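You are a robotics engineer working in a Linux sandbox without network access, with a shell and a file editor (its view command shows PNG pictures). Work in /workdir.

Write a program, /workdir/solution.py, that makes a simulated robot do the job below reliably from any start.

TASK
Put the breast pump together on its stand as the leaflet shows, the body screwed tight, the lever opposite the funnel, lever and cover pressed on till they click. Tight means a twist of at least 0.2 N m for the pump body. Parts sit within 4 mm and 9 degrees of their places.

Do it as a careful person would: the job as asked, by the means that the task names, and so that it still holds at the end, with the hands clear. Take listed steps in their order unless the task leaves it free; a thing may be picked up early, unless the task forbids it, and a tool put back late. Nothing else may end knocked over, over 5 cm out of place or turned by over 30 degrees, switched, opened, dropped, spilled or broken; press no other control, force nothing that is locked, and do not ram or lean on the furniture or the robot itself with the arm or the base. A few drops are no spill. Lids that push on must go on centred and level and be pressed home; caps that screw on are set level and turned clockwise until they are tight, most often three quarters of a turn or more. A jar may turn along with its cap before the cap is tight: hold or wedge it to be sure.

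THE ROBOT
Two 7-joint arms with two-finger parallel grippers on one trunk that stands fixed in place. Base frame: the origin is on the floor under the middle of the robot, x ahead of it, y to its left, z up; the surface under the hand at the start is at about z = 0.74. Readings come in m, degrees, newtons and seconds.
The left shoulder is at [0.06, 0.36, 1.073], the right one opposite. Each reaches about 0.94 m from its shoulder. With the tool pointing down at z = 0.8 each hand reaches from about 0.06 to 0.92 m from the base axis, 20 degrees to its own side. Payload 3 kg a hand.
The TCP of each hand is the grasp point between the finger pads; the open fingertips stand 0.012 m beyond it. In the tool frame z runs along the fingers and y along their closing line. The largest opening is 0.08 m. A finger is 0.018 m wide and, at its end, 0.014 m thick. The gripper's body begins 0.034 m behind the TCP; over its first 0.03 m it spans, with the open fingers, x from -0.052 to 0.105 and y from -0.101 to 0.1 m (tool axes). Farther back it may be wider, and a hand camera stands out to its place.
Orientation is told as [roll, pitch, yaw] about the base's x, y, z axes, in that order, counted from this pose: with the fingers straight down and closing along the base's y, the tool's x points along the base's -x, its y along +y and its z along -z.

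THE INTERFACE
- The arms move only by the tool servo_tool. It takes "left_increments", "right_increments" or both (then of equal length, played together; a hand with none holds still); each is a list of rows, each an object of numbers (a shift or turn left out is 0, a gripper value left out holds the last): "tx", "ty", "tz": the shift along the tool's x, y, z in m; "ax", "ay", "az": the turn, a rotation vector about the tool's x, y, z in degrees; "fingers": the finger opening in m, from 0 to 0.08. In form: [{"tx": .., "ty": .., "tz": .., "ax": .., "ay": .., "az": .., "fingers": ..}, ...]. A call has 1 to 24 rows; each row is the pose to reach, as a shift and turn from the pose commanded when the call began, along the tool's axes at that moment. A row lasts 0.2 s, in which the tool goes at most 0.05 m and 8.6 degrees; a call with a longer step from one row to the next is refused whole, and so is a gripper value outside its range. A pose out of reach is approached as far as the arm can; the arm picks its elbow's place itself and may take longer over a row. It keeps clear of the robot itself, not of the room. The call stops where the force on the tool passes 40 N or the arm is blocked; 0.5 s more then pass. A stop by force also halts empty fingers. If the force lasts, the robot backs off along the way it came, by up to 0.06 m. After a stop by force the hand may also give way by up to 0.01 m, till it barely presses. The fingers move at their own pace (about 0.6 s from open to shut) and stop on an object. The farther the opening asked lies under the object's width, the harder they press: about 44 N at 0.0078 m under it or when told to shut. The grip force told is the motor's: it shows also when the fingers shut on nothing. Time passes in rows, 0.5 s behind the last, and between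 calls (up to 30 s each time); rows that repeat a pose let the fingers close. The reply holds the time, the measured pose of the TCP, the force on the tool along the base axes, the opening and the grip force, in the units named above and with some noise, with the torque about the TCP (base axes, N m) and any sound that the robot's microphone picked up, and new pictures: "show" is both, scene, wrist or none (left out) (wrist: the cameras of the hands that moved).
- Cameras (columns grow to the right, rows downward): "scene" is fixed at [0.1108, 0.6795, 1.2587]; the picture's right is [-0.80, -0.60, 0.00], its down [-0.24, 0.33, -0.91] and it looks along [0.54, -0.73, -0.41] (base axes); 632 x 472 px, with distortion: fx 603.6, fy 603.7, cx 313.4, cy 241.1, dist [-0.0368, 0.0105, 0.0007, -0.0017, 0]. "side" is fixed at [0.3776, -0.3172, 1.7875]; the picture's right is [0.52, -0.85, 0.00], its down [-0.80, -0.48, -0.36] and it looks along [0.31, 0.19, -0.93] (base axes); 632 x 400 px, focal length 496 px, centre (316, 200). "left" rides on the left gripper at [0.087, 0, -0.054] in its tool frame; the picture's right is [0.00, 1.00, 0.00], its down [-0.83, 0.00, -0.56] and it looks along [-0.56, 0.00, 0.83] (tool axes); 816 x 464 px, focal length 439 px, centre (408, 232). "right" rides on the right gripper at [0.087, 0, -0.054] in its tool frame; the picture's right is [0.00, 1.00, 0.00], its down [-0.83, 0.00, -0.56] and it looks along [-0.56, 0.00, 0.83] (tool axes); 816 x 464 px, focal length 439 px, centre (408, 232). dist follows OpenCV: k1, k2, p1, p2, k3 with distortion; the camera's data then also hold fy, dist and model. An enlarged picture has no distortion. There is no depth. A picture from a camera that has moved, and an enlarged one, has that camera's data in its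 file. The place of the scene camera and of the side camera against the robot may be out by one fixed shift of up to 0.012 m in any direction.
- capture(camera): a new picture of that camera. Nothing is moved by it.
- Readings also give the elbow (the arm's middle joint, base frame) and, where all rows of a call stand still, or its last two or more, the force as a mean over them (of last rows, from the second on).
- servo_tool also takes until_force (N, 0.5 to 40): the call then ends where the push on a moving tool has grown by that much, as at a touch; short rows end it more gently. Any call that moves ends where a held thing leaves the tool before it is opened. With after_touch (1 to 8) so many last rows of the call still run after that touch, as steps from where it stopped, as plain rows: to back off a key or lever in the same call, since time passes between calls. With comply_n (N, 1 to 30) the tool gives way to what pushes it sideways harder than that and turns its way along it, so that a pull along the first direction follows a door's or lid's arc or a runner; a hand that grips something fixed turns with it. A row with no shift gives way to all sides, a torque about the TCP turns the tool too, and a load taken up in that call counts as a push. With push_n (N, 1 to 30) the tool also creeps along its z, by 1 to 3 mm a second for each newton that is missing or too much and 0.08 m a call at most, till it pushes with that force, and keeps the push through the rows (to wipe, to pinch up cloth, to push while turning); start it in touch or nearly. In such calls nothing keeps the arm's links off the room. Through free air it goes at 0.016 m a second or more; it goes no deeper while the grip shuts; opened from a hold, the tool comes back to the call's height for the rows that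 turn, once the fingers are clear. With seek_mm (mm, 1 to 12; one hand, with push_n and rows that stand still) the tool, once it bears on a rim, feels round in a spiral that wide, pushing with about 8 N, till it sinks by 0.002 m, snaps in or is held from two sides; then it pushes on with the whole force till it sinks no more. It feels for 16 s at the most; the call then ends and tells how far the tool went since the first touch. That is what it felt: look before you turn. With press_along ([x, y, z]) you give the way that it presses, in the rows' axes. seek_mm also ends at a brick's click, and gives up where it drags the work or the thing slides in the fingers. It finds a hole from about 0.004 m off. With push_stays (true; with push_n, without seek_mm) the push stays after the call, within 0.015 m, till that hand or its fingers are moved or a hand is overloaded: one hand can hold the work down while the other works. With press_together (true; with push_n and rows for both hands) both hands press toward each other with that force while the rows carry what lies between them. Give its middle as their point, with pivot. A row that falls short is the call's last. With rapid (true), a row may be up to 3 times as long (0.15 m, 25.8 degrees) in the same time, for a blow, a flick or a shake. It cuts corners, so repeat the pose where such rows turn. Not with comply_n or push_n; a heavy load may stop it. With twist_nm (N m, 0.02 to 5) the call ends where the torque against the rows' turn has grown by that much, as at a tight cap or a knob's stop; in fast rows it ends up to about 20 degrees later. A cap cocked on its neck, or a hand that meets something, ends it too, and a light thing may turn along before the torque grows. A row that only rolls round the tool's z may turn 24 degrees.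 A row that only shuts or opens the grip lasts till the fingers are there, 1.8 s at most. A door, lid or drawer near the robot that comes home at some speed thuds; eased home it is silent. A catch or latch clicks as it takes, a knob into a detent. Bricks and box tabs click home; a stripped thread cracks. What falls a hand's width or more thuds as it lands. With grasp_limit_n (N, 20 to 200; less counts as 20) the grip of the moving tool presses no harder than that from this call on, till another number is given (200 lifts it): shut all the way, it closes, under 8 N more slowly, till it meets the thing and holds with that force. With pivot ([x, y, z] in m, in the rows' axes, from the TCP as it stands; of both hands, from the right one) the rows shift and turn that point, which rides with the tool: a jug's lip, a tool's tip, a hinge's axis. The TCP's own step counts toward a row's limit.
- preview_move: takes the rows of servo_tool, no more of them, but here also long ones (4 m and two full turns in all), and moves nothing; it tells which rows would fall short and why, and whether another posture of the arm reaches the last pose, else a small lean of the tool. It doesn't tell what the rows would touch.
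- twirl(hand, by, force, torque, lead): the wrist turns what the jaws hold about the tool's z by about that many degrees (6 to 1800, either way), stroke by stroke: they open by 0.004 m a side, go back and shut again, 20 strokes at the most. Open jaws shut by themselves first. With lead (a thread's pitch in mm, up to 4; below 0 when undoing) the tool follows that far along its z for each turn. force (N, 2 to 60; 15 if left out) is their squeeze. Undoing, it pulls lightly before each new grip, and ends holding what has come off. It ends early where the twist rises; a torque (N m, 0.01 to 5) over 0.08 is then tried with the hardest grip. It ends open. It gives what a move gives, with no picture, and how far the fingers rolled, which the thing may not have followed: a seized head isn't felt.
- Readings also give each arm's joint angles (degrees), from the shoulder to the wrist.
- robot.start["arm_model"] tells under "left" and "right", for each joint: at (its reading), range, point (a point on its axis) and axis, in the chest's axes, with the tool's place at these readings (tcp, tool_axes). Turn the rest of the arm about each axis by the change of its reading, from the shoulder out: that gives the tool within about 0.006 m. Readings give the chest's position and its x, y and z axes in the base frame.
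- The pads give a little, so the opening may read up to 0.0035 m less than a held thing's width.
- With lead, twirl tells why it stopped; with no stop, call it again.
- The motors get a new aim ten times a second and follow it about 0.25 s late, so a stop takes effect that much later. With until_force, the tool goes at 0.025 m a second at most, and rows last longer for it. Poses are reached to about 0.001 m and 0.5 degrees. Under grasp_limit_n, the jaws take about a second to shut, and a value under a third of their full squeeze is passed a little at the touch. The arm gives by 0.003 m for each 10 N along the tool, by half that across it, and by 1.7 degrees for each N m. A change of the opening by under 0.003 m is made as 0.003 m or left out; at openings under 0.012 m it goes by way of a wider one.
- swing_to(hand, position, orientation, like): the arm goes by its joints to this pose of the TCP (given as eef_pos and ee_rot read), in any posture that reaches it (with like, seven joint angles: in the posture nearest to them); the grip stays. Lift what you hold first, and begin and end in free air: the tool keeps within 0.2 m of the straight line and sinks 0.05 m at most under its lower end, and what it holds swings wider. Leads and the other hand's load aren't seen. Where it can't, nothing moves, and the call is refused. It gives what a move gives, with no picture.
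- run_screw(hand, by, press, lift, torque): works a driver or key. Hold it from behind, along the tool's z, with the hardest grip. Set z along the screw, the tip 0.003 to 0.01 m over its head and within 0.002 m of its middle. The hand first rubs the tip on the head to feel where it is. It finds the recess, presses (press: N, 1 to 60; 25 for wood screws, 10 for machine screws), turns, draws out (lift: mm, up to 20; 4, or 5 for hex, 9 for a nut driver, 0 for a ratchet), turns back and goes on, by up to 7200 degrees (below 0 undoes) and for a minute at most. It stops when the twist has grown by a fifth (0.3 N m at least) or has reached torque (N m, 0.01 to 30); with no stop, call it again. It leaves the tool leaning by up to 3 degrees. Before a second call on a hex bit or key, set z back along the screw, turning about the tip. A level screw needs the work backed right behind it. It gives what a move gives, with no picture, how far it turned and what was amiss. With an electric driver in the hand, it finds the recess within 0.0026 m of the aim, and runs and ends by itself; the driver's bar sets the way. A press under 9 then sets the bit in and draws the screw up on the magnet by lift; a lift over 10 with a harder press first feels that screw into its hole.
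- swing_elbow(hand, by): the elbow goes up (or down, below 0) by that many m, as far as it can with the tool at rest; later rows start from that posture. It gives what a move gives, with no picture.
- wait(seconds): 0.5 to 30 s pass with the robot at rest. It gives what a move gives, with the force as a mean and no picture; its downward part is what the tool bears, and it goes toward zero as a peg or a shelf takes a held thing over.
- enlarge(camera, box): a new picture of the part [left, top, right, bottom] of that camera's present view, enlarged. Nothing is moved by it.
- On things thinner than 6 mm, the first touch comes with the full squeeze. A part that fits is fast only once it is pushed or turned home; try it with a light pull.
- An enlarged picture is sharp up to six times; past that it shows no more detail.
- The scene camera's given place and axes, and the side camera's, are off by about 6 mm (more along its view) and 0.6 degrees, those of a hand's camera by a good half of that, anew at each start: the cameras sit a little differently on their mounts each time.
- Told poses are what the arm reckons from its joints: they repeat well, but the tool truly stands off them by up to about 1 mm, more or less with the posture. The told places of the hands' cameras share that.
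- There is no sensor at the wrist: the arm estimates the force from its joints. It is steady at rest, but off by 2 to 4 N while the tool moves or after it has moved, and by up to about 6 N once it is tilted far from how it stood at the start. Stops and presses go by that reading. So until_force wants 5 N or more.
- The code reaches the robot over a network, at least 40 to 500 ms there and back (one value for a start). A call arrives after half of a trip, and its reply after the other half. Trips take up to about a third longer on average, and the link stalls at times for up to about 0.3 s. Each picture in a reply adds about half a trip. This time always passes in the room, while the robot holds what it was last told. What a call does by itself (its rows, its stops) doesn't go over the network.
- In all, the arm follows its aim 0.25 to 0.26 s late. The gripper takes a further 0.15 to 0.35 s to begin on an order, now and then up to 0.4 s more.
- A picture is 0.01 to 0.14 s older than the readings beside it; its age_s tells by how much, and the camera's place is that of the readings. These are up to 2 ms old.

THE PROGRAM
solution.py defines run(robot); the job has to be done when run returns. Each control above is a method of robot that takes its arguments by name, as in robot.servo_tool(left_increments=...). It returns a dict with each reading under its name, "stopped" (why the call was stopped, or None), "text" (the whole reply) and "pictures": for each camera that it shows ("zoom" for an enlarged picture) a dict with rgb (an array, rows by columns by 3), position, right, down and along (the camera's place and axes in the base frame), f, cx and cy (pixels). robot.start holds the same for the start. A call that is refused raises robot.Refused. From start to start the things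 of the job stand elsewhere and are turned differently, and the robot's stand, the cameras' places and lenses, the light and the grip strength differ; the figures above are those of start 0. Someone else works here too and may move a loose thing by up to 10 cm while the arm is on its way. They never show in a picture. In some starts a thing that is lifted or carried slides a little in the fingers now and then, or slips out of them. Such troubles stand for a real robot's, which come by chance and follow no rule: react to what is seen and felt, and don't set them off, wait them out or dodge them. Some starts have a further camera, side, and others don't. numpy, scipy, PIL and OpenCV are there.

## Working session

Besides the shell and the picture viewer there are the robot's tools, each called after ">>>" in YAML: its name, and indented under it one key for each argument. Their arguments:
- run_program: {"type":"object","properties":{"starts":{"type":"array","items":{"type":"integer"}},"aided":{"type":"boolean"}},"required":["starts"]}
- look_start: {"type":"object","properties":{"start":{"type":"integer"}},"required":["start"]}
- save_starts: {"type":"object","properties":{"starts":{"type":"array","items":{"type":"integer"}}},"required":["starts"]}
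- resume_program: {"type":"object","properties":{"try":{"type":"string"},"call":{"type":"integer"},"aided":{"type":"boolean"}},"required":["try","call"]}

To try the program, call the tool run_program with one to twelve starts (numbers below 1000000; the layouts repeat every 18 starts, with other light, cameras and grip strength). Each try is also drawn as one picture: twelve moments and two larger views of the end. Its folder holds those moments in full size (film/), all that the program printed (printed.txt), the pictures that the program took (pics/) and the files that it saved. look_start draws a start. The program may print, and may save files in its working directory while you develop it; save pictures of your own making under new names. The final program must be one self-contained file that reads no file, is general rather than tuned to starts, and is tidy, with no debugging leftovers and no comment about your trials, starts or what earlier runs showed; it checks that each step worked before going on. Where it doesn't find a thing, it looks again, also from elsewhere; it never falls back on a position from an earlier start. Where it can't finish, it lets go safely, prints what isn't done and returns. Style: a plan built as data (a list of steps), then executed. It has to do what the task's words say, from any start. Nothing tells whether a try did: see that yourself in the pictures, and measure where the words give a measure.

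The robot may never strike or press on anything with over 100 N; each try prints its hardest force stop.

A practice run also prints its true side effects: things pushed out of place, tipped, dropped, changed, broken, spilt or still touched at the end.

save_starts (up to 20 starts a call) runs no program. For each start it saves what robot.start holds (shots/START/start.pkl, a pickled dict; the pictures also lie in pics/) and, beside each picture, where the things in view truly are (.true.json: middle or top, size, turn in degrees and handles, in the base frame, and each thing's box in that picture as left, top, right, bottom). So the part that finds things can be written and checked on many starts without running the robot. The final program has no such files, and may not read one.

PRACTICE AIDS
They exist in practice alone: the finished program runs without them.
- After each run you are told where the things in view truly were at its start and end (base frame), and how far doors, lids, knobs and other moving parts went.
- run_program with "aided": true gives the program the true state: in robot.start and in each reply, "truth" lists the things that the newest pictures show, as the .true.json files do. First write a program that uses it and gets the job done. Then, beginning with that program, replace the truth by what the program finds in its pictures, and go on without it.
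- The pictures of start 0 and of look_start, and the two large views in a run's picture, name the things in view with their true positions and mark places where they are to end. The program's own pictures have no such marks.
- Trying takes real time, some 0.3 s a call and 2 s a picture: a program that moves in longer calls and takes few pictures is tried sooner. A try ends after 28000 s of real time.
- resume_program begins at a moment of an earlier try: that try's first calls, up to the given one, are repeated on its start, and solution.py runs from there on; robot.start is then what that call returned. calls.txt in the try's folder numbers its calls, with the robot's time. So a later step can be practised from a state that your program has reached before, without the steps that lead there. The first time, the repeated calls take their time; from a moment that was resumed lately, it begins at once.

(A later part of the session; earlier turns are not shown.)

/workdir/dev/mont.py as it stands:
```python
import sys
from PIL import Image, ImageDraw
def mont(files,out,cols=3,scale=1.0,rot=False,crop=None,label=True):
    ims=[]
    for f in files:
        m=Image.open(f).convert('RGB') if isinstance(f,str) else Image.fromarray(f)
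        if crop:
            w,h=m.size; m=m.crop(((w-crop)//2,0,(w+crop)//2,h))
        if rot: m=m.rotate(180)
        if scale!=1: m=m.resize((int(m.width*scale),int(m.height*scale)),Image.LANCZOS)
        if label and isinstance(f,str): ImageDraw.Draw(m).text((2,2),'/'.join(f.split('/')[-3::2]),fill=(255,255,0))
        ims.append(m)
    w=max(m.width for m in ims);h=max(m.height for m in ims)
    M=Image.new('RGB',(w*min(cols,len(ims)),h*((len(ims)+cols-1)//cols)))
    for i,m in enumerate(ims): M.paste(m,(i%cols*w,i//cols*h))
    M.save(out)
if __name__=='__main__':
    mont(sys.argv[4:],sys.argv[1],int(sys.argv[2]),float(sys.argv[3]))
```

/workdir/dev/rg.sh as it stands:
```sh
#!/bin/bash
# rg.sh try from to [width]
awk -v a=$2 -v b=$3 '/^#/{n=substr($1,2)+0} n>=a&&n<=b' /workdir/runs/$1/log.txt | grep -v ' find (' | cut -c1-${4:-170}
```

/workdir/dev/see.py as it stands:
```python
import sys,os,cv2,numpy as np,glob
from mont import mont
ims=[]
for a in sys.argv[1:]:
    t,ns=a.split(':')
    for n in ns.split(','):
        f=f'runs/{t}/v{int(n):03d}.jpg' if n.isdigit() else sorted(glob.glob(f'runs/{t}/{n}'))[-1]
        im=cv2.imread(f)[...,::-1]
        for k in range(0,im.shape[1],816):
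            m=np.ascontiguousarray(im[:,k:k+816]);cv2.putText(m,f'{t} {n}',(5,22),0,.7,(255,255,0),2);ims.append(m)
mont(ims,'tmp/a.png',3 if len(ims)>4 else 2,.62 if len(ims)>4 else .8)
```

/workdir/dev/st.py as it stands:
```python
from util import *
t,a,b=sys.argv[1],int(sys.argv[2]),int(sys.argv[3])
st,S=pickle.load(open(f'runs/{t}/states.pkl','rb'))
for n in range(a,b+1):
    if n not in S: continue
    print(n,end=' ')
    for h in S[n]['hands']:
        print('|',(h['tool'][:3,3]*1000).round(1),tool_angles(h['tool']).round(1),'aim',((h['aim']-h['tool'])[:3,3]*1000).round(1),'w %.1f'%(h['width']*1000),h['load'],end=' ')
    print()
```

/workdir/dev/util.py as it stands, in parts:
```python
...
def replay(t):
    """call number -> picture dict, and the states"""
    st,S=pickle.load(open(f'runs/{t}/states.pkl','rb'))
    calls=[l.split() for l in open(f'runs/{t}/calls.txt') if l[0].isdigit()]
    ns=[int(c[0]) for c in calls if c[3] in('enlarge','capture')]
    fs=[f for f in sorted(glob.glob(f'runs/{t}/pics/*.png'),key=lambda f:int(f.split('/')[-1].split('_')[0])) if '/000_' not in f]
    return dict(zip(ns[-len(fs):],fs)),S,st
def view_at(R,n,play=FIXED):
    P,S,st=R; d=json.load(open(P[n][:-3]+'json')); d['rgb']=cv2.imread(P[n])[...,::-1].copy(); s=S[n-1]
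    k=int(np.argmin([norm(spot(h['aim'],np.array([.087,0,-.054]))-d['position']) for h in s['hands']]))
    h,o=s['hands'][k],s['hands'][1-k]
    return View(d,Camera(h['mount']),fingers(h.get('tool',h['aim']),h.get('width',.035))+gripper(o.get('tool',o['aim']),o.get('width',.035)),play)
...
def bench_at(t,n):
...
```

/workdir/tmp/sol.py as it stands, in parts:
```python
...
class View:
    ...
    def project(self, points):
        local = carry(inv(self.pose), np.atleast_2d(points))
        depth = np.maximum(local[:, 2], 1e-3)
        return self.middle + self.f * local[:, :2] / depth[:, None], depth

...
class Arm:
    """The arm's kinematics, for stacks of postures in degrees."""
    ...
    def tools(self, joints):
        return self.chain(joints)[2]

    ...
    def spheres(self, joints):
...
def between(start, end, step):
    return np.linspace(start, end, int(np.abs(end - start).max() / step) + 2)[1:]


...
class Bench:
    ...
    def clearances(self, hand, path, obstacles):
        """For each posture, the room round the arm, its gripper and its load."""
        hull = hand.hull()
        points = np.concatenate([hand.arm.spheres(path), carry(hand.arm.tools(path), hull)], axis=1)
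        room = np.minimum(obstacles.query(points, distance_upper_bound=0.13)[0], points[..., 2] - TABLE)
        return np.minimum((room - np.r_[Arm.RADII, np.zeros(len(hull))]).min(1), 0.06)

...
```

```bash
cd /workdir && dev/rg.sh 054_start164 393 585 420
```

```text
#393 767s review diaphragm 0.759 (0.669) [0.02 0.54 0.05] 0.00806 v393.jpg
#393 767s STEP insert stem 0
#393 767s fetch stem right 0.335 0.012 [-0 -0 37.5] [0 0 -1] (0.158 0.112)
#397 775s inspect 0.783 [584.5 -123.4 763.4] v397.jpg
#400 782s grip 10.9 12 [0.07 -0.1 0.23] 38.2
#403 785s in hand 0.733 [0.19 0.7 0.01] [1.13 0.24 0] v403.jpg
#406 792s watch left 0.268 (0.268 [0.49 0.31 1.12] [-0 -20.8 -90.1])
#409 794s in hand 0.679 [0.02 -1.23 0.37] [-1.9 0.1 -0] v409.jpg
#409 794s measure (0.644) pump [0.06 -0.12 -0.1] [-0.17 0.03 0.05] 0.247 hold [0.99 0.01 -0.08] v409.jpg
#409 794s line up [0.1 0.8 -11.3] [1.5 0.4 0]
#412 799s in hand 0.701 [-0.09 -0.37 0.37] [-0.41 -0.03 -0] v412.jpg
#412 799s measure (0.653) pump [-0.15 -0.14 -0.18] [-0.04 0 0.02] 0.29 hold [-0.03 0.12 0.08] v412.jpg
#412 799s line up [-0.14 0.74 0.06] [0.39 -0.07 0]
#414 806s push 1.3 0 give 0.675 [-0.7 0 1.3] 10.9
#415 808s push 3.5 -9.3e-05 give 2.23 [-0.7 0.1 3.5] 10.9
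#416 810s push 5.35 -0.00112 give 3.05 [-1 -0.1 5.4] 10.9
#416 810s pushed 0 [0.45 0.65 0.33]
#419 811s in hand 0.627 [0.34 0.03 0.07] [2.1 -0.1 -0] v419.jpg
#419 811s measure (0.67) pump [0.64 0.45 -0.38] [-0.07 0.12 0.33] 0.395 hold [-0.9 -0.29 0.62] v419.jpg
#419 811s seen [-0.1 1.3 1.6]
#422 817s watch left 0.278 (0.278 [0.49 0.31 1.11] [-0 -20.8 -90.1])
#424 817s review stem 0.767 (0.734) [0.21 0.93 0.81] 0.000121 v424.jpg
#424 817s STEP insert lever 0
#424 817s fetch lever left 8.87 0.0082 [-58.5 -7.5 -54.1] [-0.25 0.93 0.26] (0.743 0.674)
#430 836s inspect 0.799 [728.3 -25.8 761.3] v430.jpg
#433 843s grip 6.2 8.2 [0.37 -0.27 -0.11] 38.3
#436 846s in hand 0.74 [-0.32 -1.41 1.34] [15.5 -1.3 13.7] v436.jpg
#436 846s hand over 1.14 [-0.99 -0.13 -0]
#436 846s meeting 8.82 [0.6 0 0.92] [7 56.9 13.8 73.9 55.8 81.8 47.7] [28.7 19.2 4.8 119.2 17.6 24.8 -138.5]
#438 851s TEXT servo_tool stopped in row 5 (left hand): the held thing left the tool; the commanded pose is now the measured one
#439 853s SETBACK the lever has slipped out of the fingers
#481 922s survey leaflet(928 175 873 0) block(610 324 751 0) post(690 -220 787 0) stand(491 101 763 0) bottle(491 102 799 0) valve(492 102 846 0) body(505 114 873 0) diaphragm(492 103 909 0) stem(491 103 924 1) cushion(710 363 762 0) cover(774 115 752 0) funnel(420 237 770 0) lever(778 20 788 146) (([0 -0 0] [-0.15 -0.03 -0.1]) ([-0 0 -0] [0.01 -0.2 -0.22]))
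#481 922s STEP insert lever 1
#481 922s fetch lever right 10.1 0.051 [-0 0 4] [0 -0 1] (0.739 0.673)
#485 959s inspect 0.729 [779.3 20.6 786] v485.jpg
#488 967s grip 49.6 51 [-0.33 0.24 0.03] 38.1
#491 970s in hand 0.677 [-0.1 -0.08 -0.28] [0.14 0.14 -0.29] v491.jpg
#491 970s hand over 1.49 [0.79 0.61 -0]
#491 970s meeting 11.4 [0.63 0.21 0.98] [30.7 42.2 12.5 84 82.5 39 -136.8] [-23.5 43.7 15.7 109.6 87 108 84.7]
#492 978s TEXT swing_to heard: thud
#498 989s in hand 0.737 [0.07 0.38 -0.14] [-0.1 -0.12 0.03] v498.jpg
#501 997s grip 49.6 51 [-0.17 0.5 0.04] 38.1
#506 1002s in hand 0.716 [0.26 -0.66 0.04] [-0.18 0.08 -0.05] v506.jpg
#511 1022s watch right 0.538 (0.538 [0.48 -0.06 1.08] [-0 -20.8 89.9])
#516 1028s in hand 0.669 [0.34 0.28 -0.21] [0.45 -0.41 0.07] v516.jpg
#516 1028s measure (0.508) pump [0.08 -1.24 -0.28] [0.06 -0.05 -0.96] 0.212 hold [0.49 -0.04 0.08] v516.jpg
#516 1028s line up [-1.2 -1.1 -11.3] [-0.5 0.25 -0.92]
#519 1033s in hand 0.689 [0.27 -0.13 0.51] [-0.1 0.04 0.01] v519.jpg
#519 1033s measure (0.529) pump [0.1 -0.09 -0.22] [0.01 -0.01 -0.03] 0.196 hold [0.11 0.27 -0.5] v519.jpg
#519 1033s line up [-0.26 -0.9 -0.11] [0.11 0.21 -0.37]
#522 1045s push 4.11 0 give 1.28 [2.6 1.1 4.1] 49.6
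#523 1047s push 9.24 0.5 give 3.78 [1.4 1.2 9.2] 49.6
#524 1048s push 13.2 0.599 give 6.69 [-1 1.3 13.2] 49.6
#525 1051s TEXT servo_tool heard: snap
#525 1051s push 18.1 0.899 give 9.39 [-2.4 4 18.1] 49.6
#525 1051s pushed 1 [0 1.5 0.4]
#529 1057s watch right 0.253 (0.253 [0.48 -0.11 1.1] [-0 -20.8 89.9])
#533 1060s review lever 0.774 (0.584) [0.33 0.24 0.73] 0.00579 v533.jpg
#533 1060s STEP insert funnel 0
#533 1060s fetch funnel left 1.49 0.0558 [-0 0 65] [0 -0 -1] (0.276 inf)
#538 1070s inspect 0.131 [429.8 227.5 770.1] v538.jpg
#538 1070s SETBACK the funnel isn't where it was
#580 1137s survey leaflet(928 175 873 0) block(610 324 751 0) post(690 -220 787 0) stand(492 101 763 0) bottle(492 101 799 0) valve(493 101 846 0) body(506 112 873 0) diaphragm(492 101 909 0) stem(491 102 924 1) lever(476 87 878 1) cushion(710 363 762 0) cover(774 114 752 0) funnel(372 240 759 67) (([0 -0 0] [-0.15 -0.03 -0.1]) ([-0 0 -0] [0.01 -0.2 -0.22]))
#580 1137s STEP insert funnel 1
#580 1137s fetch funnel right 6.93 0.025 [-6.1 -3.5 20] [0.87 0.5 0] (0.275 inf)
```

```bash
cd /workdir && ls runs/054_start164 | grep -v '^v' ; ls runs/054_start164/film; sed -n 484,500p runs/054_start164/calls.txt | cut -c1-400; python3 dev/st.py 054_start164 488 497
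```

```text
calls.txt
film
film.png
log.txt
pics
printed.txt
solution.py
states.pkl
00_0s.png
01_37s.png
02_118s.png
03_168s.png
04_240s.png
05_341s.png
06_527s.png
07_722s.png
08_892s.png
09_1066s.png
10_1313s.png
11_1467s.png
484 960.7 s enlarge
485 962.6 s servo_tool
486 965.1 s servo_tool
487 967.3 s servo_tool
488 968.6 s servo_tool
489 970.2 s servo_tool
490 970.7 s enlarge
491 978.0 s swing_to
492 979.2 s servo_tool
493 985.8 s swing_to
494 987.8 s servo_tool
495 989.3 s servo_tool
496 989.9 s enlarge
497 990.6 s enlarge
498 992.4 s servo_tool
499 994.9 s servo_tool
500 997.2 s servo_tool
488 | [ 600.2  240.1 1150.2] [   0.   12. -125.] aim [-0.2 -0.1 -0.2] w 80.0 [] | [811.9  11.4 774.2] [-23.1 -26.9  26.8] aim [-0.2 -0.3 -0. ] w 49.6 ['lever'] 
489 | [ 600.3  240.1 1150.1] [   0.   12. -125.] aim [-0.3 -0.1 -0.1] w 80.0 [] | [811.7  11.  786.2] [-23.1 -26.9  26.8] aim [-0.   0.1 -0. ] w 49.6 ['lever'] 
490 | [ 600.2  240.  1150.1] [   0.   12. -125.] aim [-0.2 -0.  -0.1] w 80.0 [] | [811.7  10.7 836.5] [-23.1 -26.8  26.8] aim [-0.   0.4 -0.3] w 49.6 ['lever'] 
491 | [ 600.2  240.  1150.1] [   0.   12. -125.] aim [-0.2 -0.  -0.1] w 80.0 [] | [811.7  10.7 836.5] [-23.1 -26.8  26.8] aim [-0.   0.4 -0.3] w 49.6 ['lever'] 
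492 | [ 600.2  240.1 1150.2] [   0.   12. -125.] aim [-0.2 -0.1 -0.2] w 80.0 [] | [625.7 215.5 976.3] [-37.6 -57.7 132.3] aim [-0.1 -0.3 -0.1] w 49.6 ['lever'] 
493 | [ 600.2  240.1 1150.2] [   0.   12. -125.] aim [-0.2 -0.1 -0.2] w 80.0 [] | [625.9 215.4 976.1] [-37.5 -57.6 132.2] aim [-0.3 -0.2  0.1] w 49.6 ['lever'] 
494 | [623.5 444.4 937.9] [ 120.3   32.6 -147.6] aim [ 0.  -0.1  0.3] w 80.0 [] | [625.8 215.5 976.2] [-37.5 -57.6 132.2] aim [-0.2 -0.3 -0. ] w 49.6 ['lever'] 
495 | [626.3 295.5 937.3] [ 120.3   32.4 -162.5] aim [-0.2  0.1  0.9] w 80.0 [] | [625.9 215.4 976. ] [-37.5 -57.6 132.2] aim [-0.3 -0.2  0.2] w 49.6 ['lever'] 
496 | [626.1 295.6 937.8] [ 120.2   32.4 -162.5] aim [ 0.  -0.   0.4] w 65.1 [] | [625.9 215.5 975.9] [-37.5 -57.6 132.2] aim [-0.3 -0.3  0.3] w 49.6 ['lever'] 
497 | [626.1 295.6 937.8] [ 120.2   32.4 -162.5] aim [ 0.  -0.   0.4] w 65.1 [] | [625.9 215.5 975.9] [-37.5 -57.6 132.2] aim [-0.3 -0.3  0.3] w 49.6 ['lever'] 
```

```bash
cd /workdir && cat src/e_arm.py src/f_hand.py
```

```text
# ------------------------------------------------------------------ reach and clearance

FINGERS_DOWN = np.diag([-1.0, 1.0, -1.0])
EASY = np.array([0, 0, 0, 110, 0, 55, -45.0])
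FUSS = np.array([1 / 150, 0, 1 / 45, 1 / 150, 1 / 90, 1 / 90, 1 / 220])


def tool_pose(position, angles=(0, 0, 0)):
    return frame(position, Rotation.from_euler("xyz", angles, degrees=True).as_matrix() @ FINGERS_DOWN)


def tool_angles(pose):
    return Rotation.from_matrix(pose[:3, :3] @ FINGERS_DOWN).as_euler("xyz", degrees=True)


def backed(tools, distance):
    return tools @ frame(-distance * Z)


class Arm:
    """The arm's kinematics, for stacks of postures in degrees."""
    # The forearm bows toward the robot's middle: spheres by their distance from the wrist, offset and radius, in mm.
    FOREARM = np.array([(320, 0, 65), (260, 0, 62), (200, 25, 60), (140, 72, 45), (70, 88, 45), (0, 80, 55),
                        (0, 40, 55), (0, 0, 55)]) * MM
    RADII = np.r_[0.125, 0.09, 0.07, 0.065, 0.065, FOREARM[:, 2], 0.052, 0.052, 0.052]

    def __init__(self, model, chest):
        self.at = np.array(model["at"], float)
        self.low, self.high = np.array(model["range"], float).T + [[6], [-6]]
        self.low[3] = max(self.low[3], 40)
        self.points, self.axes = carry(chest, np.array(model["point"])), unit(np.array(model["axis"]) @ chest[:3, :3].T)
        self.tool = chest @ frame(model["tcp"], Rotation.from_matrix(np.transpose(model["tool_axes"])).as_matrix())
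        self.roll = np.sign(self.axes[6] @ self.tool[:3, 2])

    def chain(self, joints):
        pose = np.tile(np.eye(4), (len(joints), 1, 1))
        points, axes = [], []
        for point, axis, change in zip(self.points, self.axes, (joints - self.at).T * DEG):
            points.append(spot(pose, point))
            axes.append(pose[:, :3, :3] @ axis)
            spin = np.zeros((4, 4))
            spin[:3] = np.c_[np.cross(np.eye(3), axis), np.cross(point, axis)]
            pose = pose @ (np.eye(4) + np.multiply.outer(np.sin(change), spin)
                           + np.multiply.outer(1 - np.cos(change), spin @ spin))
        return np.stack(points, 1), np.stack(axes, 1), pose @ self.tool

    def tools(self, joints):
        return self.chain(joints)[2]

    def roll_room(self, joints, way):
        """How many degrees the wrist can still roll: way is 1 for clockwise, as seen along the tool, or -1."""
        return self.high[6] - joints[..., 6] if way * self.roll > 0 else joints[..., 6] - self.low[6]

    def spheres(self, joints):
        points, axes, tools = self.chain(joints)
        shoulder, bend, elbow, wrist = (points[:, k] for k in (0, 2, 3, 5))
        forearm = unit(axes[:, 4] * ((elbow - wrist) * axes[:, 4]).sum(1, keepdims=True))
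        inward = -np.sign(self.points[0, 1]) * axes[:, 5]
        return np.stack([shoulder, (shoulder + bend) / 2, bend, elbow - 0.05 * axes[:, 3], elbow + 0.05 * axes[:, 3]]
                        + [wrist + along * forearm + aside * inward for along, aside, _ in self.FOREARM]
                        + [spot(tools, -back * Z) for back in (0.16, 0.2, 0.24)], 1)

    def gaps(self, joints, cloud):
        """For each posture, the least distance from the arm's links to a cloud of points."""
        return (cKDTree(cloud).query(self.spheres(joints))[0] - self.RADII).min(1)

    def solve(self, tools, near=None):
        """Postures that reach the poses, and their awkwardness: infinite for a pose out of reach."""
        joints = np.array(np.broadcast_to(EASY if near is None else near, (len(tools), 7)), float)
        if not len(tools):
            return joints, np.zeros(0)
        if near is None:
            joints[:, 0] = bearing(spot(tools, -0.2 * Z) - self.points[0]) * np.sign(self.axes[0, 2])
        for lap in range(45 if near is None else 12):
            points, axes, now = self.chain(joints)
            swing = Rotation.from_matrix(tools[:, :3, :3] @ np.swapaxes(now[:, :3, :3], 1, 2)).as_rotvec()
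            miss = np.c_[(tools - now)[:, :3, 3] / 0.3, swing]
            slopes = np.concatenate([np.cross(axes, now[:, None, :3, 3] - points) / 0.3, axes], axis=2)
            wish = (EASY - joints) * FUSS ** 2 * 1200 * DEG * (near is None and lap < 38)
            wish[:, 6] = 0
            rest = miss - np.einsum("nji,nj->ni", slopes, wish)
            pull = np.linalg.solve(np.swapaxes(slopes, 1, 2) @ slopes + 0.003 * np.eye(6), rest[..., None])
            step = (wish + (slopes @ pull)[..., 0]) / DEG
            step *= np.minimum(1, 20 / (np.abs(step).max(1, keepdims=True) + 1e-9))
            if near is None and lap < 3:
                step = np.outer((swing * axes[:, 6]).sum(1) / DEG, np.eye(7)[6])
            joints[:, :6] = np.clip(joints + step, self.low, self.high)[:, :6]
            joints[:, 6] += step[:, 6]
            if near is None:
                joints[:, 6] = EASY[6] + wrap(joints[:, 6] - EASY[6])
        spare = np.minimum(joints - self.low, self.high - joints)
        cost = (((joints - EASY) * FUSS) ** 2).sum(1) + 2 * np.exp(-np.abs(spare) / 10).sum(1)
        return joints, np.where((norm(miss) < 0.004) & (spare[:, 6] >= 0), cost, np.inf)

    def toward(self, tool, near, shift):
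        """A pose shifted as far along a way as the arm reaches, and the posture there."""
        tools = np.array([frame(share * shift) @ tool for share in np.linspace(1, 0, 11)])
        joints, costs = self.solve(tools, near)
        k = np.argmax(np.r_[np.isfinite(costs[:-1]), True])
        return tools[k], joints[k]

    def behind(self, tool, near, distance):
        return self.toward(tool, near, -distance * tool[:3, 2])


def finger_room(tools, widths, cloud):
    """The least distances from the fingers, and from the rest of the gripper, to a cloud of points."""
    room = np.full((2, len(tools)), 0.05)
    widths = np.broadcast_to(widths, len(tools))
    for k, back in enumerate(inv(tools)):
        local = carry(back, cloud)
        local = local[(local[:, 2] < 0.03) & (np.abs(local[:, 1]) < 0.15)]
        if len(local):
            room[1, k] = PALM.field(local).min()
            local[:, 1] = np.abs(local[:, 1]) - widths[k] / 2
            room[0, k] = FINGER.field(local).min()
    return room


def table_room(tools, widths):
    """The heights over the table of the fingers, and of the rest of the gripper."""
    up, height = tools[:, 2, :3].copy(), tools[:, 2, 3] - TABLE
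    palm = (up @ np.vstack(PALM.chunks).T).min(1)
    up[:, 1] = -np.abs(up[:, 1])
    return height + [(up @ np.vstack(FINGER.chunks).T).min(1) + up[:, 1] * widths / 2, palm]


def thinned(points, spacing):
    return points[np.unique((points / spacing).round() @ (1, 1e4, 1e8), return_index=True)[1]]


# ------------------------------------------------------------------ ways to hold the parts

AROUND = np.arange(0, 360, 15)
SPINS = np.array([turn(Z, around) for around in np.arange(0, 360, 7.5)])
ANY_PITCH = tuple(range(-165, 181, 15))
ACROSS = tuple(pitch for pitch in ANY_PITCH if 60 <= abs(pitch) <= 120)


def grip_pose(height, around, pitch, depth):
    return backed(frame(height * MM * Z) @ turn(Z, around) @ turn(Y, 180 + pitch), depth * MM)


@dataclass
class Band:
    """A girdle by which a part can be held, in mm. Up to `seat` degrees of pitch it serves to fit the part.

    The fingers close across the girdle or, if `rim` gives its radius, on its two faces. They keep `berth` steps
    of SPINS away from what juts out of it.
    """
    height: float
    width: float
    seat: float = -1
    cost: float = 0
    depths: tuple = (3.5, 7)
    place: np.ndarray = field(default_factory=lambda: np.eye(4))
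    play: float = 1.5
    pitches: tuple = ANY_PITCH
    rim: float = 0
    berth: int = 0

    def poses(self, pitch, depth):
        if self.rim:
            edge = frame((self.rim * MM, 0, self.height * MM)) @ turn(X, 90 * np.sign(pitch))
            return SPINS @ edge @ grip_pose(0, 0, abs(pitch), depth)
        return self.place @ SPINS @ grip_pose(self.height, 0, pitch, depth)


def on_handle(x, z, lean, cost=1.5):
    place = frame(np.array([x, 0, z]) * MM) @ turn(Y, lean)
    return Band(0, 8.2, cost=cost, depths=(5, 8), place=place, play=2.5, pitches=ACROSS)


def on_rim(radius, low, high, cost=1.5):
    return Band((low + high) / 2, high - low, cost=cost, depths=(0, 6), pitches=ACROSS, rim=radius)


BANDS = {
    "stand": [Band(35, 64, seat=45)],
    "bottle": [Band(88.5, 37, seat=30), Band(59, 53, seat=60, cost=0.5), Band(40, 53), Band(15, 53, cost=0.3)],
    "valve": [Band(20, 16, seat=30, depths=(7, 8.5)), Band(13, 36, cost=0.5), Band(5, 30.4, cost=0.3)],
    "body": [Band(66, 50, seat=0), Band(64, 50, cost=0.2), Band(8.5, 46.8), Band(35, 26, cost=0.2),
             Band(-10, 26.8, cost=0.6, place=PORT), on_rim(21, 0, 18), on_rim(21, 57, 80)],
    "diaphragm": [Band(20.5, 43, seat=15, depths=(8.5,)), Band(20, 43), Band(7, 36.4, cost=0.3)],
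    "stem": [Band(34, 12, seat=45), Band(20, 12, cost=0.2), Band(1.5, 26.6, cost=1)],
    "lever": [Band(11, 51, seat=0, depths=(7,), berth=2), Band(11, 51, depths=(3.5,), berth=2),
              on_handle(-59.5, -25, 9), on_handle(-61, -40, 0), on_handle(-60.5, -52, 0), on_handle(-62, -63, 11, 2),
              on_handle(-62, -63, 23, 3), on_handle(-53, -1, 26, 2), on_handle(-61, -40, -12, 2.5),
              on_rim(23, 0, 22.8, 0)],
    "funnel": [Band(56.5, 55.8, seat=0, depths=(8.5,)), Band(52, 59.8, cost=1.2), Band(20, 25),
               Band(9, 19.6, cost=0.3)],
    "cushion": [Band(41, 48.8, seat=15, depths=(8.5,)), Band(41, 48.8, cost=0.5), Band(7, 13.6, cost=0.3)],
    "cover": [Band(17, 18, seat=15, depths=(5.5, 7.5)), Band(20, 18, cost=0.3), Band(7, 62, cost=0.5, depths=(7, 9.5))],
}


@dataclass
class Grasps:
    """Tool poses in a part's axes. They come in runs that differ only by the turn round the band."""
    poses: np.ndarray
    widths: np.ndarray
    costs: np.ndarray
    seating: np.ndarray


def opened(width):
    return np.minimum(width + 14 * MM, 0.08)


def eased(width):
    return np.minimum(width + 8 * MM, 0.08)


@cache
def grasps_of(name):
    shape, runs = SHAPES[name], []
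    for band in BANDS[name]:
        for pitch, depth in itertools.product(band.pitches, band.depths):
            poses = band.poses(pitch, depth)
            tried, width = poses[:1] if shape.round else poses, band.width * MM
            fits = finger_room(tried, width + 2 * band.play * MM, shape.points)[0] > 0
            for back in (0, 0.012, 0.03):
                room = finger_room(backed(tried[fits], back), opened(width), shape.points)
                fits[fits] = (room[0] > 0) & (room[1] > 4 * MM)
            fits = ndimage.minimum_filter1d(fits, 1 + 2 * band.berth, mode="wrap")
            cost = np.where(fits, band.cost + 0.1 * (depth - band.depths[0]), np.inf)
            seating = (pitch / 20) ** 2 if abs(pitch) <= band.seat else np.inf
            if fits.any():
                runs.append((poses, *(np.full(len(poses), value) for value in (width, cost, seating))))
    return Grasps(*(np.concatenate(column) for column in zip(*runs)))


# ------------------------------------------------------------------ the hands

HOVER = 0.075


class Setback(Exception):
    """Something didn't go as planned. The step is tried again after a fresh look."""


class Unreachable(Setback):
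    """No hand can take a part from where it lies."""


class Refusal(Setback):
    """The robot refused a call, and nothing moved."""


def straight(start, end, stride):
    shift, spin = difference(start, end)
    count = int(max(norm(shift) / stride, norm(spin) / min(8, 600 * stride))) + 1
    return [start @ twist(np.r_[shift, spin * DEG] * (k + 1) / count) for k in range(count)]


def between(start, end, step):
    return np.linspace(start, end, int(np.abs(end - start).max() / step) + 2)[1:]


def close_to(pose, other, millimetres, degrees):
    shift, spin = difference(pose, other)
    return norm(shift) < millimetres * MM and norm(spin) < degrees


class Hand:
    """An arm with its gripper and its camera.

    `aim` is the pose last commanded and `tool` the one read. `load` is the part carried, `hold` its pose in the
    tool's axes, and `girth` the free width of what is gripped. A hand that is `busy` doesn't make way.
    `mishaps` are the poses at which a grip has failed.
    """

    def __init__(self, call, name, start):
        self.call, self.name, self.side = call, name, 1 if name == "left" else -1
        self.arm = Arm(start["arm_model"][name], frame(start["chest position"], np.transpose(start["chest axes"])))
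        self.camera, self.other, self.busy, self.mishaps = Camera(), None, False, []
        self.load, self.hold, self.girth = None, None, 0
        self.read(start)
        self.aim = self.tool
        self.finder = View(start["pictures"][name], self.camera)
        self.eye = inv(self.tool) @ self.finder.told

    def read(self, reply):
        position, angles, self.joints, self.width, self.force, self.torque = (
            np.array(reply[f"{self.name}_{key}"], float)
            for key in ("eef_pos", "ee_rot", "joint angles", "grip_width", "contact_force", "ft_torque"))
        self.squeeze = reply[f"{self.name}_grasp_force"]  # dev
        self.force = np.array(reply.get(f"{self.name}_mean force", self.force), float)
        self.tool = tool_pose(position, angles)
        if self.load:
            self.load.pose = self.tool @ self.hold
            if self.load.shape.soft and self.girth > 0.02:
                squeezed, across = min((self.width + 0.5 * MM) / self.girth, 1), unit(self.hold[1] * (1, 1, 0, 0))
                self.load.squash = np.eye(4) - (1 - squeezed) * np.outer(across, across)

    def take_on(self, thing):
        self.load, self.hold = thing, inv(self.tool) @ thing.pose

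    def forget(self):
        if self.load:
            self.load.squash = np.eye(4)
        self.load = None

    def servo(self, poses, opening=None, **options):
        """Runs through the poses, a row each. Returns why the arm stopped early, or None."""
        for first in range(0, len(poses), 20):
            batch = poses[first:first + 20]
            rows = [dict(zip(("tx", "ty", "tz", "ax", "ay", "az"), np.concatenate(difference(self.aim, pose)).tolist()))
                    for pose in batch]
            if opening is not None:
                rows[0]["fingers"] = float(opening)
            stopped = self.call("servo_tool", **{f"{self.name}_increments": rows}, **options)["stopped"]
            if stopped:
                return stopped
            self.aim = batch[-1]
        return None

    def slide(self, goal, stride=0.03, **options):
        return self.servo(straight(self.aim, goal, stride), **options)

    def move(self, goal, stride=0.03, **options):
        """Goes straight to a pose in free air."""
        for _ in range(3):
            stopped = self.slide(goal, stride, **options)
            if stopped:
                raise Setback(f"the {self.name} arm was stopped: {stopped}")
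            if close_to(self.tool, goal, 2, 1):
                return
            self.servo([self.aim])
            if close_to(self.tool, goal, 2, 1):
                return
            self.aim = self.tool
        if not close_to(self.tool, goal, 5, 2.5):
            raise Setback(f"the {self.name} arm fell short")

    def go(self, joints):
        """Goes to a posture. Rows let the elbow wander when the tool turns far, so such ways are swung."""
        tools = self.arm.tools(between(self.joints, joints, 1.5))
        far = not close_to(self.tool, tools[-1], 500, 20) or abs(joints[2] - self.joints[2]) > 15
        try:
            stopped = self.swing(tools[-1], joints) if far else self.follow(tools)
        except Refusal:
            stopped = self.follow(tools)
        if stopped:
            raise Setback(f"the {self.name} arm was stopped: {stopped}")

    def swing(self, tool, joints):
        stopped = self.call("swing_to", hand=self.name, position=tool[:3, 3].tolist(),
                            orientation=tool_angles(tool).tolist(), like=joints.tolist())["stopped"]
        self.aim = self.tool if stopped else tool
        return stopped

    def follow(self, tools):
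        rows = [self.aim]
        for tool, following in zip(tools, [*tools[1:], None]):
            if following is None or not close_to(rows[-1], following, 39, 7.9):
                rows += straight(rows[-1], tool, 0.04)
        return self.servo(rows[1:])

    def grip(self, girth, shape):
        """Shuts the fingers. A stop by force halts them, so they are then told again."""
        self.girth = girth
        if all(self.servo([self.aim], 0, grasp_limit_n=30 if shape.soft else 200) for _ in range(2)):
            raise Setback(f"the {self.name} hand's fingers are blocked")

    def open(self, width):
        self.forget()
        self.girth = 0
        self.servo([self.aim], width)

    def draw_back(self, distance):
        self.slide(self.arm.behind(self.aim, self.joints, 0.02)[0], 0.01)
        self.slide(self.arm.behind(self.aim, self.joints, distance - 0.02)[0])
        self.busy = False

    def let_go(self, distance=HOVER, opening=0):
        """Takes the strain off the arm, opens the fingers and draws them back."""
        if not close_to(self.aim, self.tool, 1, 1):
            self.slide(self.tool, 3 * MM)
        self.open(max(opening, eased(self.girth), eased(self.width + 2 * MM)))
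        self.draw_back(distance)

    def hull(self):
        """Points on the gripper and its load, in the tool's axes."""
        points = [thing.points for thing in gripper(np.eye(4), self.width)]
        if self.load:
            points.append(carry(self.hold, self.load.shape.points))
        return thinned(np.vstack(points), 0.02)

    def cloud(self, joints=None):
        """Points on the whole arm, as it stands or in another posture."""
        joints = np.atleast_2d(self.joints if joints is None else joints)
        ball = unit(np.array([corner for corner in box(*[(-1, 0, 1)] * 3) if any(corner)], float))
        links = self.arm.spheres(joints)[:, :, None] + Arm.RADII[:, None, None] * ball
        return np.vstack([links.reshape(-1, 3), carry(self.arm.tools(joints), self.hull()).reshape(-1, 3)])

    def unseen(self, shape, grasps):
        """For each grasp, the share of the shape that would be out of the camera's view."""
        local = carry(inv(grasps @ self.eye), shape.points[::len(shape.points) // 40])
        return (np.abs(local[..., :2]) * self.finder.f > local[..., 2:] * self.finder.size / 2).any(-1).mean(1)

    def as_view(self, picture, play):
        blockers = fingers(self.tool, self.width) + gripper(self.other.tool, self.other.width)
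        return View(picture, self.camera, blockers, play)

    def look(self):
        return self.as_view(self.call("capture", camera=self.name)["pictures"][self.name], POSTURE)

    def zoom(self, points, border=12 * MM, play=FIXED):
        """An enlarged view of some points."""
        self.finder.told, self.finder.nudge, size = self.tool @ self.eye, np.eye(4), self.finder.size
        pixels, depth = self.finder.project(points)
        spread = border * self.finder.f / np.median(depth)
        low, high = np.clip(pixels.min(0) - spread, 0, size), np.clip(pixels.max(0) + spread, 0, size)
        span = size * np.clip(((high - low) / size).max(), 1 / 6, 1)
        corner = np.clip((low + high - span) / 2, 0, size - span)
        reply = self.call("enlarge", camera=self.name, box=np.r_[corner, corner + span].astype(int).tolist())
        return self.as_view(reply["pictures"]["zoom"], play)
```

```bash
cd /workdir && cat dev/util.py; cat dev/st.py; ls dev
```

```text
import sys,glob,pickle,types,json,time
sys.path.insert(0,'/workdir/dev')
from mont import mont
import rect
def source(pat='[a-y]_*.py'): return ''.join(open(f).read() for f in sorted(glob.glob('/workdir/src/'+pat)))
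open('/workdir/tmp/sol.py','w').write(source()+'\nLOG=[]\ndef log(*a): LOG.append(a)\n'); sys.path.insert(0,'/workdir/tmp')
import sol
from sol import *
np.set_printoptions(precision=2,suppress=True,linewidth=200)
HANDS=('left','right')
def short(n): return n.split()[-1]
def truth(s): return {short(k):v for k,v in rect.truth(s%18).items()}
def draw(view,things,others=(),up=1,crop=None):
    im=cv2.resize(np.ascontiguousarray(view.picture['rgb']),None,fx=up,fy=up,interpolation=cv2.INTER_CUBIC)
    P=[]
    for t in things:
        tr=Trace(t,view,list(things)+list(others),2*MM)
        if not len(tr.local): continue
        for p,s in zip(tr.pixels,tr.support()):
            q=((p+.5)*up-.5).round().astype(int); im[q[1]:q[1]+2,q[0]:q[0]+2]=(0,255,0) if s>.4 else (255,0,0);P.append(q)
    if crop and P:
        c=(np.min(P,0)+np.max(P,0))/2; h=max(np.ptp(P,axis=0).max()*1.15,40)
        im=cv2.resize(cv2.getRectSubPix(im,(int(h),int(h)),tuple(map(float,c))),(crop,crop),interpolation=cv2.INTER_AREA if h>crop else cv2.INTER_CUBIC)
    return im
def true_poses(n,t):
    sh=SHAPES[n]; c=np.array(t['centre'])
    if t['tilt']<3:
        yaw=t['yaw']+(180 if n=='body' else 90)
        T=turn(Z,yaw); p=c-spot(T,sh.centre); p[2]=t['foot_top_z'][0]; return [frame(p)@T]
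    out=[]
    for r in sh.rests:
        if abs(angle(r[:3,2],Z)-t['tilt'])<8:
            for flip in ((180,) if n=='body' else (0,180)):
                T=turn(Z,t['yaw']+flip-bearing(r[:3,0]))@r; out.append(frame([c[0],c[1],TABLE])@T)
    return out
def tool_of(r,h): return frame(r[h+'_eef_pos'],Rotation.from_euler('xyz',r[h+'_ee_rot'],degrees=True).as_matrix()@np.diag([-1.,1,-1]))
def load9(s):
    out=pickle.load(open(f'runs/009_start{s}/survey.pkl','rb'));Zs,F=pickle.load(open(f'runs/009_start{s}/zooms.pkl','rb'))
    for z in Zs+F: z[-1]['rgb']=cv2.imdecode(z[-1]['rgb'],1)
    return out,Zs,F
def loadb(s):
    P,M,N=pickle.load(open('tmp/bundle.pkl','rb'))[s]
    out,Zs,F=load9(s); cams={h:Camera(M[h]) for h in HANDS}
    th={n:Thing(SHAPES[n],p) for n,p in P.items()}
    zv=[(short(n),View(p,cams[h],fingers(tool_of(out[k],h),.08))) for k,h,n,p in Zs]
    for (n,v),g in zip(zv,N): v.nudge=g
    wide=[View(out[k]['pictures'][h],cams[h],fingers(tool_of(out[k],h),.08)) for k in range(1,5) for h in HANDS]
    return th,zv,wide,cams,out,F
def world(s):
    T=truth(s); W={n:Thing(SHAPES[n],true_poses(n,t)[0]) for n,t in T.items()}
    if 'leaflet' not in W: W['leaflet']=Thing(SHAPES['leaflet'],frame((.97,.1,TABLE)))
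    return W
def replay(t):
    """call number -> picture dict, and the states"""
    st,S=pickle.load(open(f'runs/{t}/states.pkl','rb'))
    calls=[l.split() for l in open(f'runs/{t}/calls.txt') if l[0].isdigit()]
    ns=[int(c[0]) for c in calls if c[3] in('enlarge','capture')]
    fs=[f for f in sorted(glob.glob(f'runs/{t}/pics/*.png'),key=lambda f:int(f.split('/')[-1].split('_')[0])) if '/000_' not in f]
    return dict(zip(ns[-len(fs):],fs)),S,st
def view_at(R,n,play=FIXED):
    P,S,st=R; d=json.load(open(P[n][:-3]+'json')); d['rgb']=cv2.imread(P[n])[...,::-1].copy(); s=S[n-1]
    k=int(np.argmin([norm(spot(h['aim'],np.array([.087,0,-.054]))-d['position']) for h in s['hands']]))
    h,o=s['hands'][k],s['hands'][1-k]
    return View(d,Camera(h['mount']),fingers(h.get('tool',h['aim']),h.get('width',.035))+gripper(o.get('tool',o['aim']),o.get('width',.035)),play)
def things_at(R,n): return {k:Thing(SHAPES[k],p) for k,p in R[1][n]['things'].items()}
def bench_at(t,n):
    st,S=pickle.load(open(f'runs/{t}/states.pkl','rb')); s=S[n]
    for h in HANDS: st['pictures'][h]['rgb']=np.zeros((464,816,3),np.uint8)
    j=Assembly(types.SimpleNamespace(start=st,Refused=KeyError))
    j.things={k:Thing(SHAPES[k],p) for k,p in s['things'].items()}; j.pump=s['pump']
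    j.fitter=j.hands[s['extra']['fitter']=='right']
    top=np.zeros(CELLS[::-1]); top[50:520,50:300]=1; j.table_top=ndimage.distance_transform_edt(top)*CELL
    for h,d in zip(j.hands,s['hands']):
        h.aim,h.camera.mount,h.hold,h.busy,h.tool,h.width,h.joints=(d[k] for k in('aim','mount','hold','busy','tool','width','joints'))
        h.girth=d.get('girth',0); h.load=j.things[d['load'][0]] if d['load'] else None
    return j
from util import *
t,a,b=sys.argv[1],int(sys.argv[2]),int(sys.argv[3])
st,S=pickle.load(open(f'runs/{t}/states.pkl','rb'))
for n in range(a,b+1):
    if n not in S: continue
    print(n,end=' ')
    for h in S[n]['hands']:
        print('|',(h['tool'][:3,3]*1000).round(1),tool_angles(h['tool']).round(1),'aim',((h['aim']-h['tool'])[:3,3]*1000).round(1),'w %.1f'%(h['width']*1000),h['load'],end=' ')
    print()
base0.py
build.py
collect.py
drop.py
dry.py
e1.py
e2.py
e_.py
ed.py
lg.sh
mont.py
rect.py
rg.sh
see.py
st.py
sum.sh
t1.py
t10.py
t11.py
t12.py
t13.py
t14.py
t15.py
t16.py
t17.py
t18.py
t19.py
t2.py
t20.py
t21.py
t22.py
t23.py
t24.py
t25.py
t26.py
t27.py
t28.py
t29.py
t3.py
t30.py
t31.py
t32.py
t33.py
t34.py
t35.py
t36.py
t37.py
t38.py
t39.py
t4.py
t40.py
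t41.py
t42.py
t43.py
t44.py
t45.py
t5.py
t6.py
t7.py
t8.py
t9.py
tail.py
util.py
v1.py
v2.py
v3.py
v4.py
x1.py
x2.py
x3.py
x4.py
x5.py
x6.py
```

```bash
cd /workdir && rm -f tmp/a.png; python3 dev/see.py 054_start164:498,516,533; ls runs/054_start164/pics | wc -l
```

```text
360
```

View /workdir/tmp/a.png

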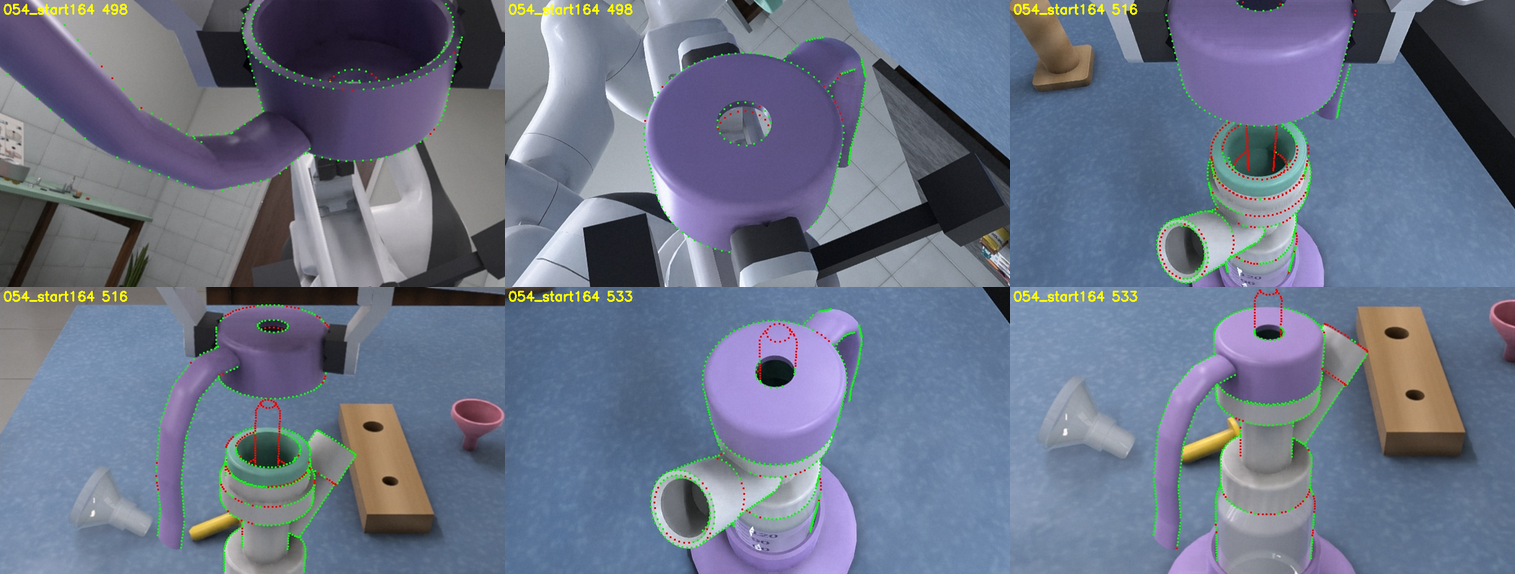

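```bash
cd /workdir && cat > dev/t46.py <<'E'
from util import *
t='054_start164'
j=bench_at(t,491); j2=bench_at(t,492)
h=j.hands[1]; print(h.joints, j2.hands[1].joints)
path=between(h.joints,j2.hands[1].joints,6)
for name in ('stem','body'):
    print(name,(j.clearances(h,path,cKDTree(j.things[name].points))*1000).round())
path=between(h.joints,np.array([30.7,42.2,12.5,84,82.5,39,-136.8]),6)
for name in ('stem','body'):
    print(name,(j.clearances(h,path,cKDTree(j.things[name].points))*1000).round())
print((h.arm.tools(path)[:,:3,3]*1000).round())
sp=h.arm.spheres(path); d=cKDTree(j.things['stem'].points).query(sp)[0]-Arm.RADII
print((d.min(0)*1000).round())
print(j.things['stem'].centre)
E
python3 dev/t46.py
```

```text
[ 34.1  62.7  -8.6  63.  -32.1  34.6  34.1] [  29.5   42.5   14.3   83.9   81.2   38.3 -136.4]
stem [60. 60. 60. 60. 60. 60. 60. 60. 60. 60. 60. 60. 60. 60. 60. 60. 60. 60. 60. 60. 60. 60. 60. 60. 58. 54. 51. 48. 46.]
body [60. 60. 60. 60. 60. 60. 60. 60. 60. 60. 60. 60. 60. 60. 60. 60. 60. 60. 58. 54. 52. 50. 49. 49. 49. 50. 51. 50. 50.]
stem [60. 60. 60. 60. 60. 60. 60. 60. 60. 60. 60. 60. 60. 60. 60. 60. 60. 60. 60. 60. 60. 60. 60. 60. 58. 54. 51. 48. 46.]
body [60. 60. 60. 60. 60. 60. 60. 60. 60. 60. 60. 60. 60. 60. 60. 60. 60. 60. 58. 54. 52. 50. 49. 49. 49. 50. 51. 50. 50.]
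[[806.  17. 838.]
 [800.  23. 839.]
 [794.  28. 840.]
 [788.  35. 841.]
 [781.  41. 843.]
 [775.  48. 845.]
 [769.  54. 847.]
 [762.  62. 850.]
 [755.  69. 853.]
 [749.  76. 856.]
 [742.  84. 860.]
 [735.  91. 864.]
 [728.  99. 868.]
 [722. 107. 873.]
 [715. 115. 878.]
 [708. 123. 883.]
 [701. 131. 889.]
 [695. 138. 895.]
 [688. 146. 901.]
 [682. 154. 908.]
 [675. 161. 914.]
 [669. 169. 922.]
 [662. 176. 929.]
 [656. 183. 937.]
 [650. 190. 944.]
 [644. 196. 952.]
 [638. 203. 960.]
 [632. 209. 969.]
 [626. 215. 977.]]
[515. 442. 385. 351. 302. 276. 233. 176. 118.  72.  65. 101. 113. 115. 135. 161.]
[0.49 0.1  0.92]
```

```bash
cd /workdir && grep -n "survey\|heard\|TEXT" runs/054_start164/log.txt | cut -c1-420; cat > dev/t47.py <<'E'
from util import *
t='054_start164'
R=replay(t); P=R[0]
ims=[]
j=bench_at(t,491)
c=j.things['stem'].centre
for n in sorted(P):
    if 424<=n<=516:
        v=view_at(R,n)
        px,d=v.project(c[None]); 
        if d[0]>0 and (px[0]>0).all() and (px[0]<v.size).all():
            h=int(v.f*0.3/d[0])
            im=cv2.resize(cv2.getRectSubPix(np.ascontiguousarray(v.picture['rgb']),(h,h),tuple(map(float,px[0]))),(300,300))
            cv2.putText(im,str(n),(4,20),0,.7,(255,255,0),2); ims.append(im)
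print(len(ims))
while len(ims)%5: ims.append(np.zeros_like(ims[0]))
cv2.imwrite('tmp/a.png',np.vstack([np.hstack(ims[k:k+5]) for k in range(0,len(ims),5)])[...,::-1])
E
rm -f tmp/a.png; python3 dev/t47.py
```

```text
5:#40 57s survey leaflet(928 175 874 0) block(610 324 751 0) stand(492 100 765 0) post(690 -221 788 1) body(504 384 760 89) cushion(709 363 762 0) stem(584 -124 763 0) lever(728 -26 761 93) cover(773 115 752 0) valve(728 252 752 0) diaphragm(499 -83 752 0) bottle(644 149 787 0) funnel(420 237 770 0) (([0 -0 0] [-0.15 -0.03 -0.1]) ([-0 0 -0] [0.01 -0.2 -0.22]))
131:#358 685s survey leaflet(928 175 873 0) block(610 324 751 0) post(690 -220 787 0) stand(491 101 763 0) bottle(491 102 799 0) valve(492 102 846 0) body(505 114 873 0) cushion(710 363 762 0) stem(584 -124 763 0) cover(774 115 752 0) lever(728 -26 761 93) diaphragm(494 -27 752 0) funnel(420 236 770 0) (([0 -0 0] [-0.15 -0.03 -0.1]) ([-0 0 -0] [0.01 -0.2 -0.22]))
181:#438 851s TEXT servo_tool stopped in row 5 (left hand): the held thing left the tool; the commanded pose is now the measured one
187:#481 922s survey leaflet(928 175 873 0) block(610 324 751 0) post(690 -220 787 0) stand(491 101 763 0) bottle(491 102 799 0) valve(492 102 846 0) body(505 114 873 0) diaphragm(492 103 909 0) stem(491 103 924 1) cushion(710 363 762 0) cover(774 115 752 0) funnel(420 237 770 0) lever(778 20 788 146) (([0 -0 0] [-0.15 -0.03 -0.1]) ([-0 0 -0] [0.01 -0.2 -0.22]))
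195:#492 978s TEXT swing_to heard: thud
209:#525 1051s TEXT servo_tool heard: snap
222:#580 1137s survey leaflet(928 175 873 0) block(610 324 751 0) post(690 -220 787 0) stand(492 101 763 0) bottle(492 101 799 0) valve(493 101 846 0) body(506 112 873 0) diaphragm(492 101 909 0) stem(491 102 924 1) lever(476 87 878 1) cushion(710 363 762 0) cover(774 114 752 0) funnel(372 240 759 67) (([0 -0 0] [-0.15 -0.03 -0.1]) ([-0 0 -0] [0.01 -0.2 -0.22]))
294:#711 1438s TEXT servo_tool heard: snap
7
```

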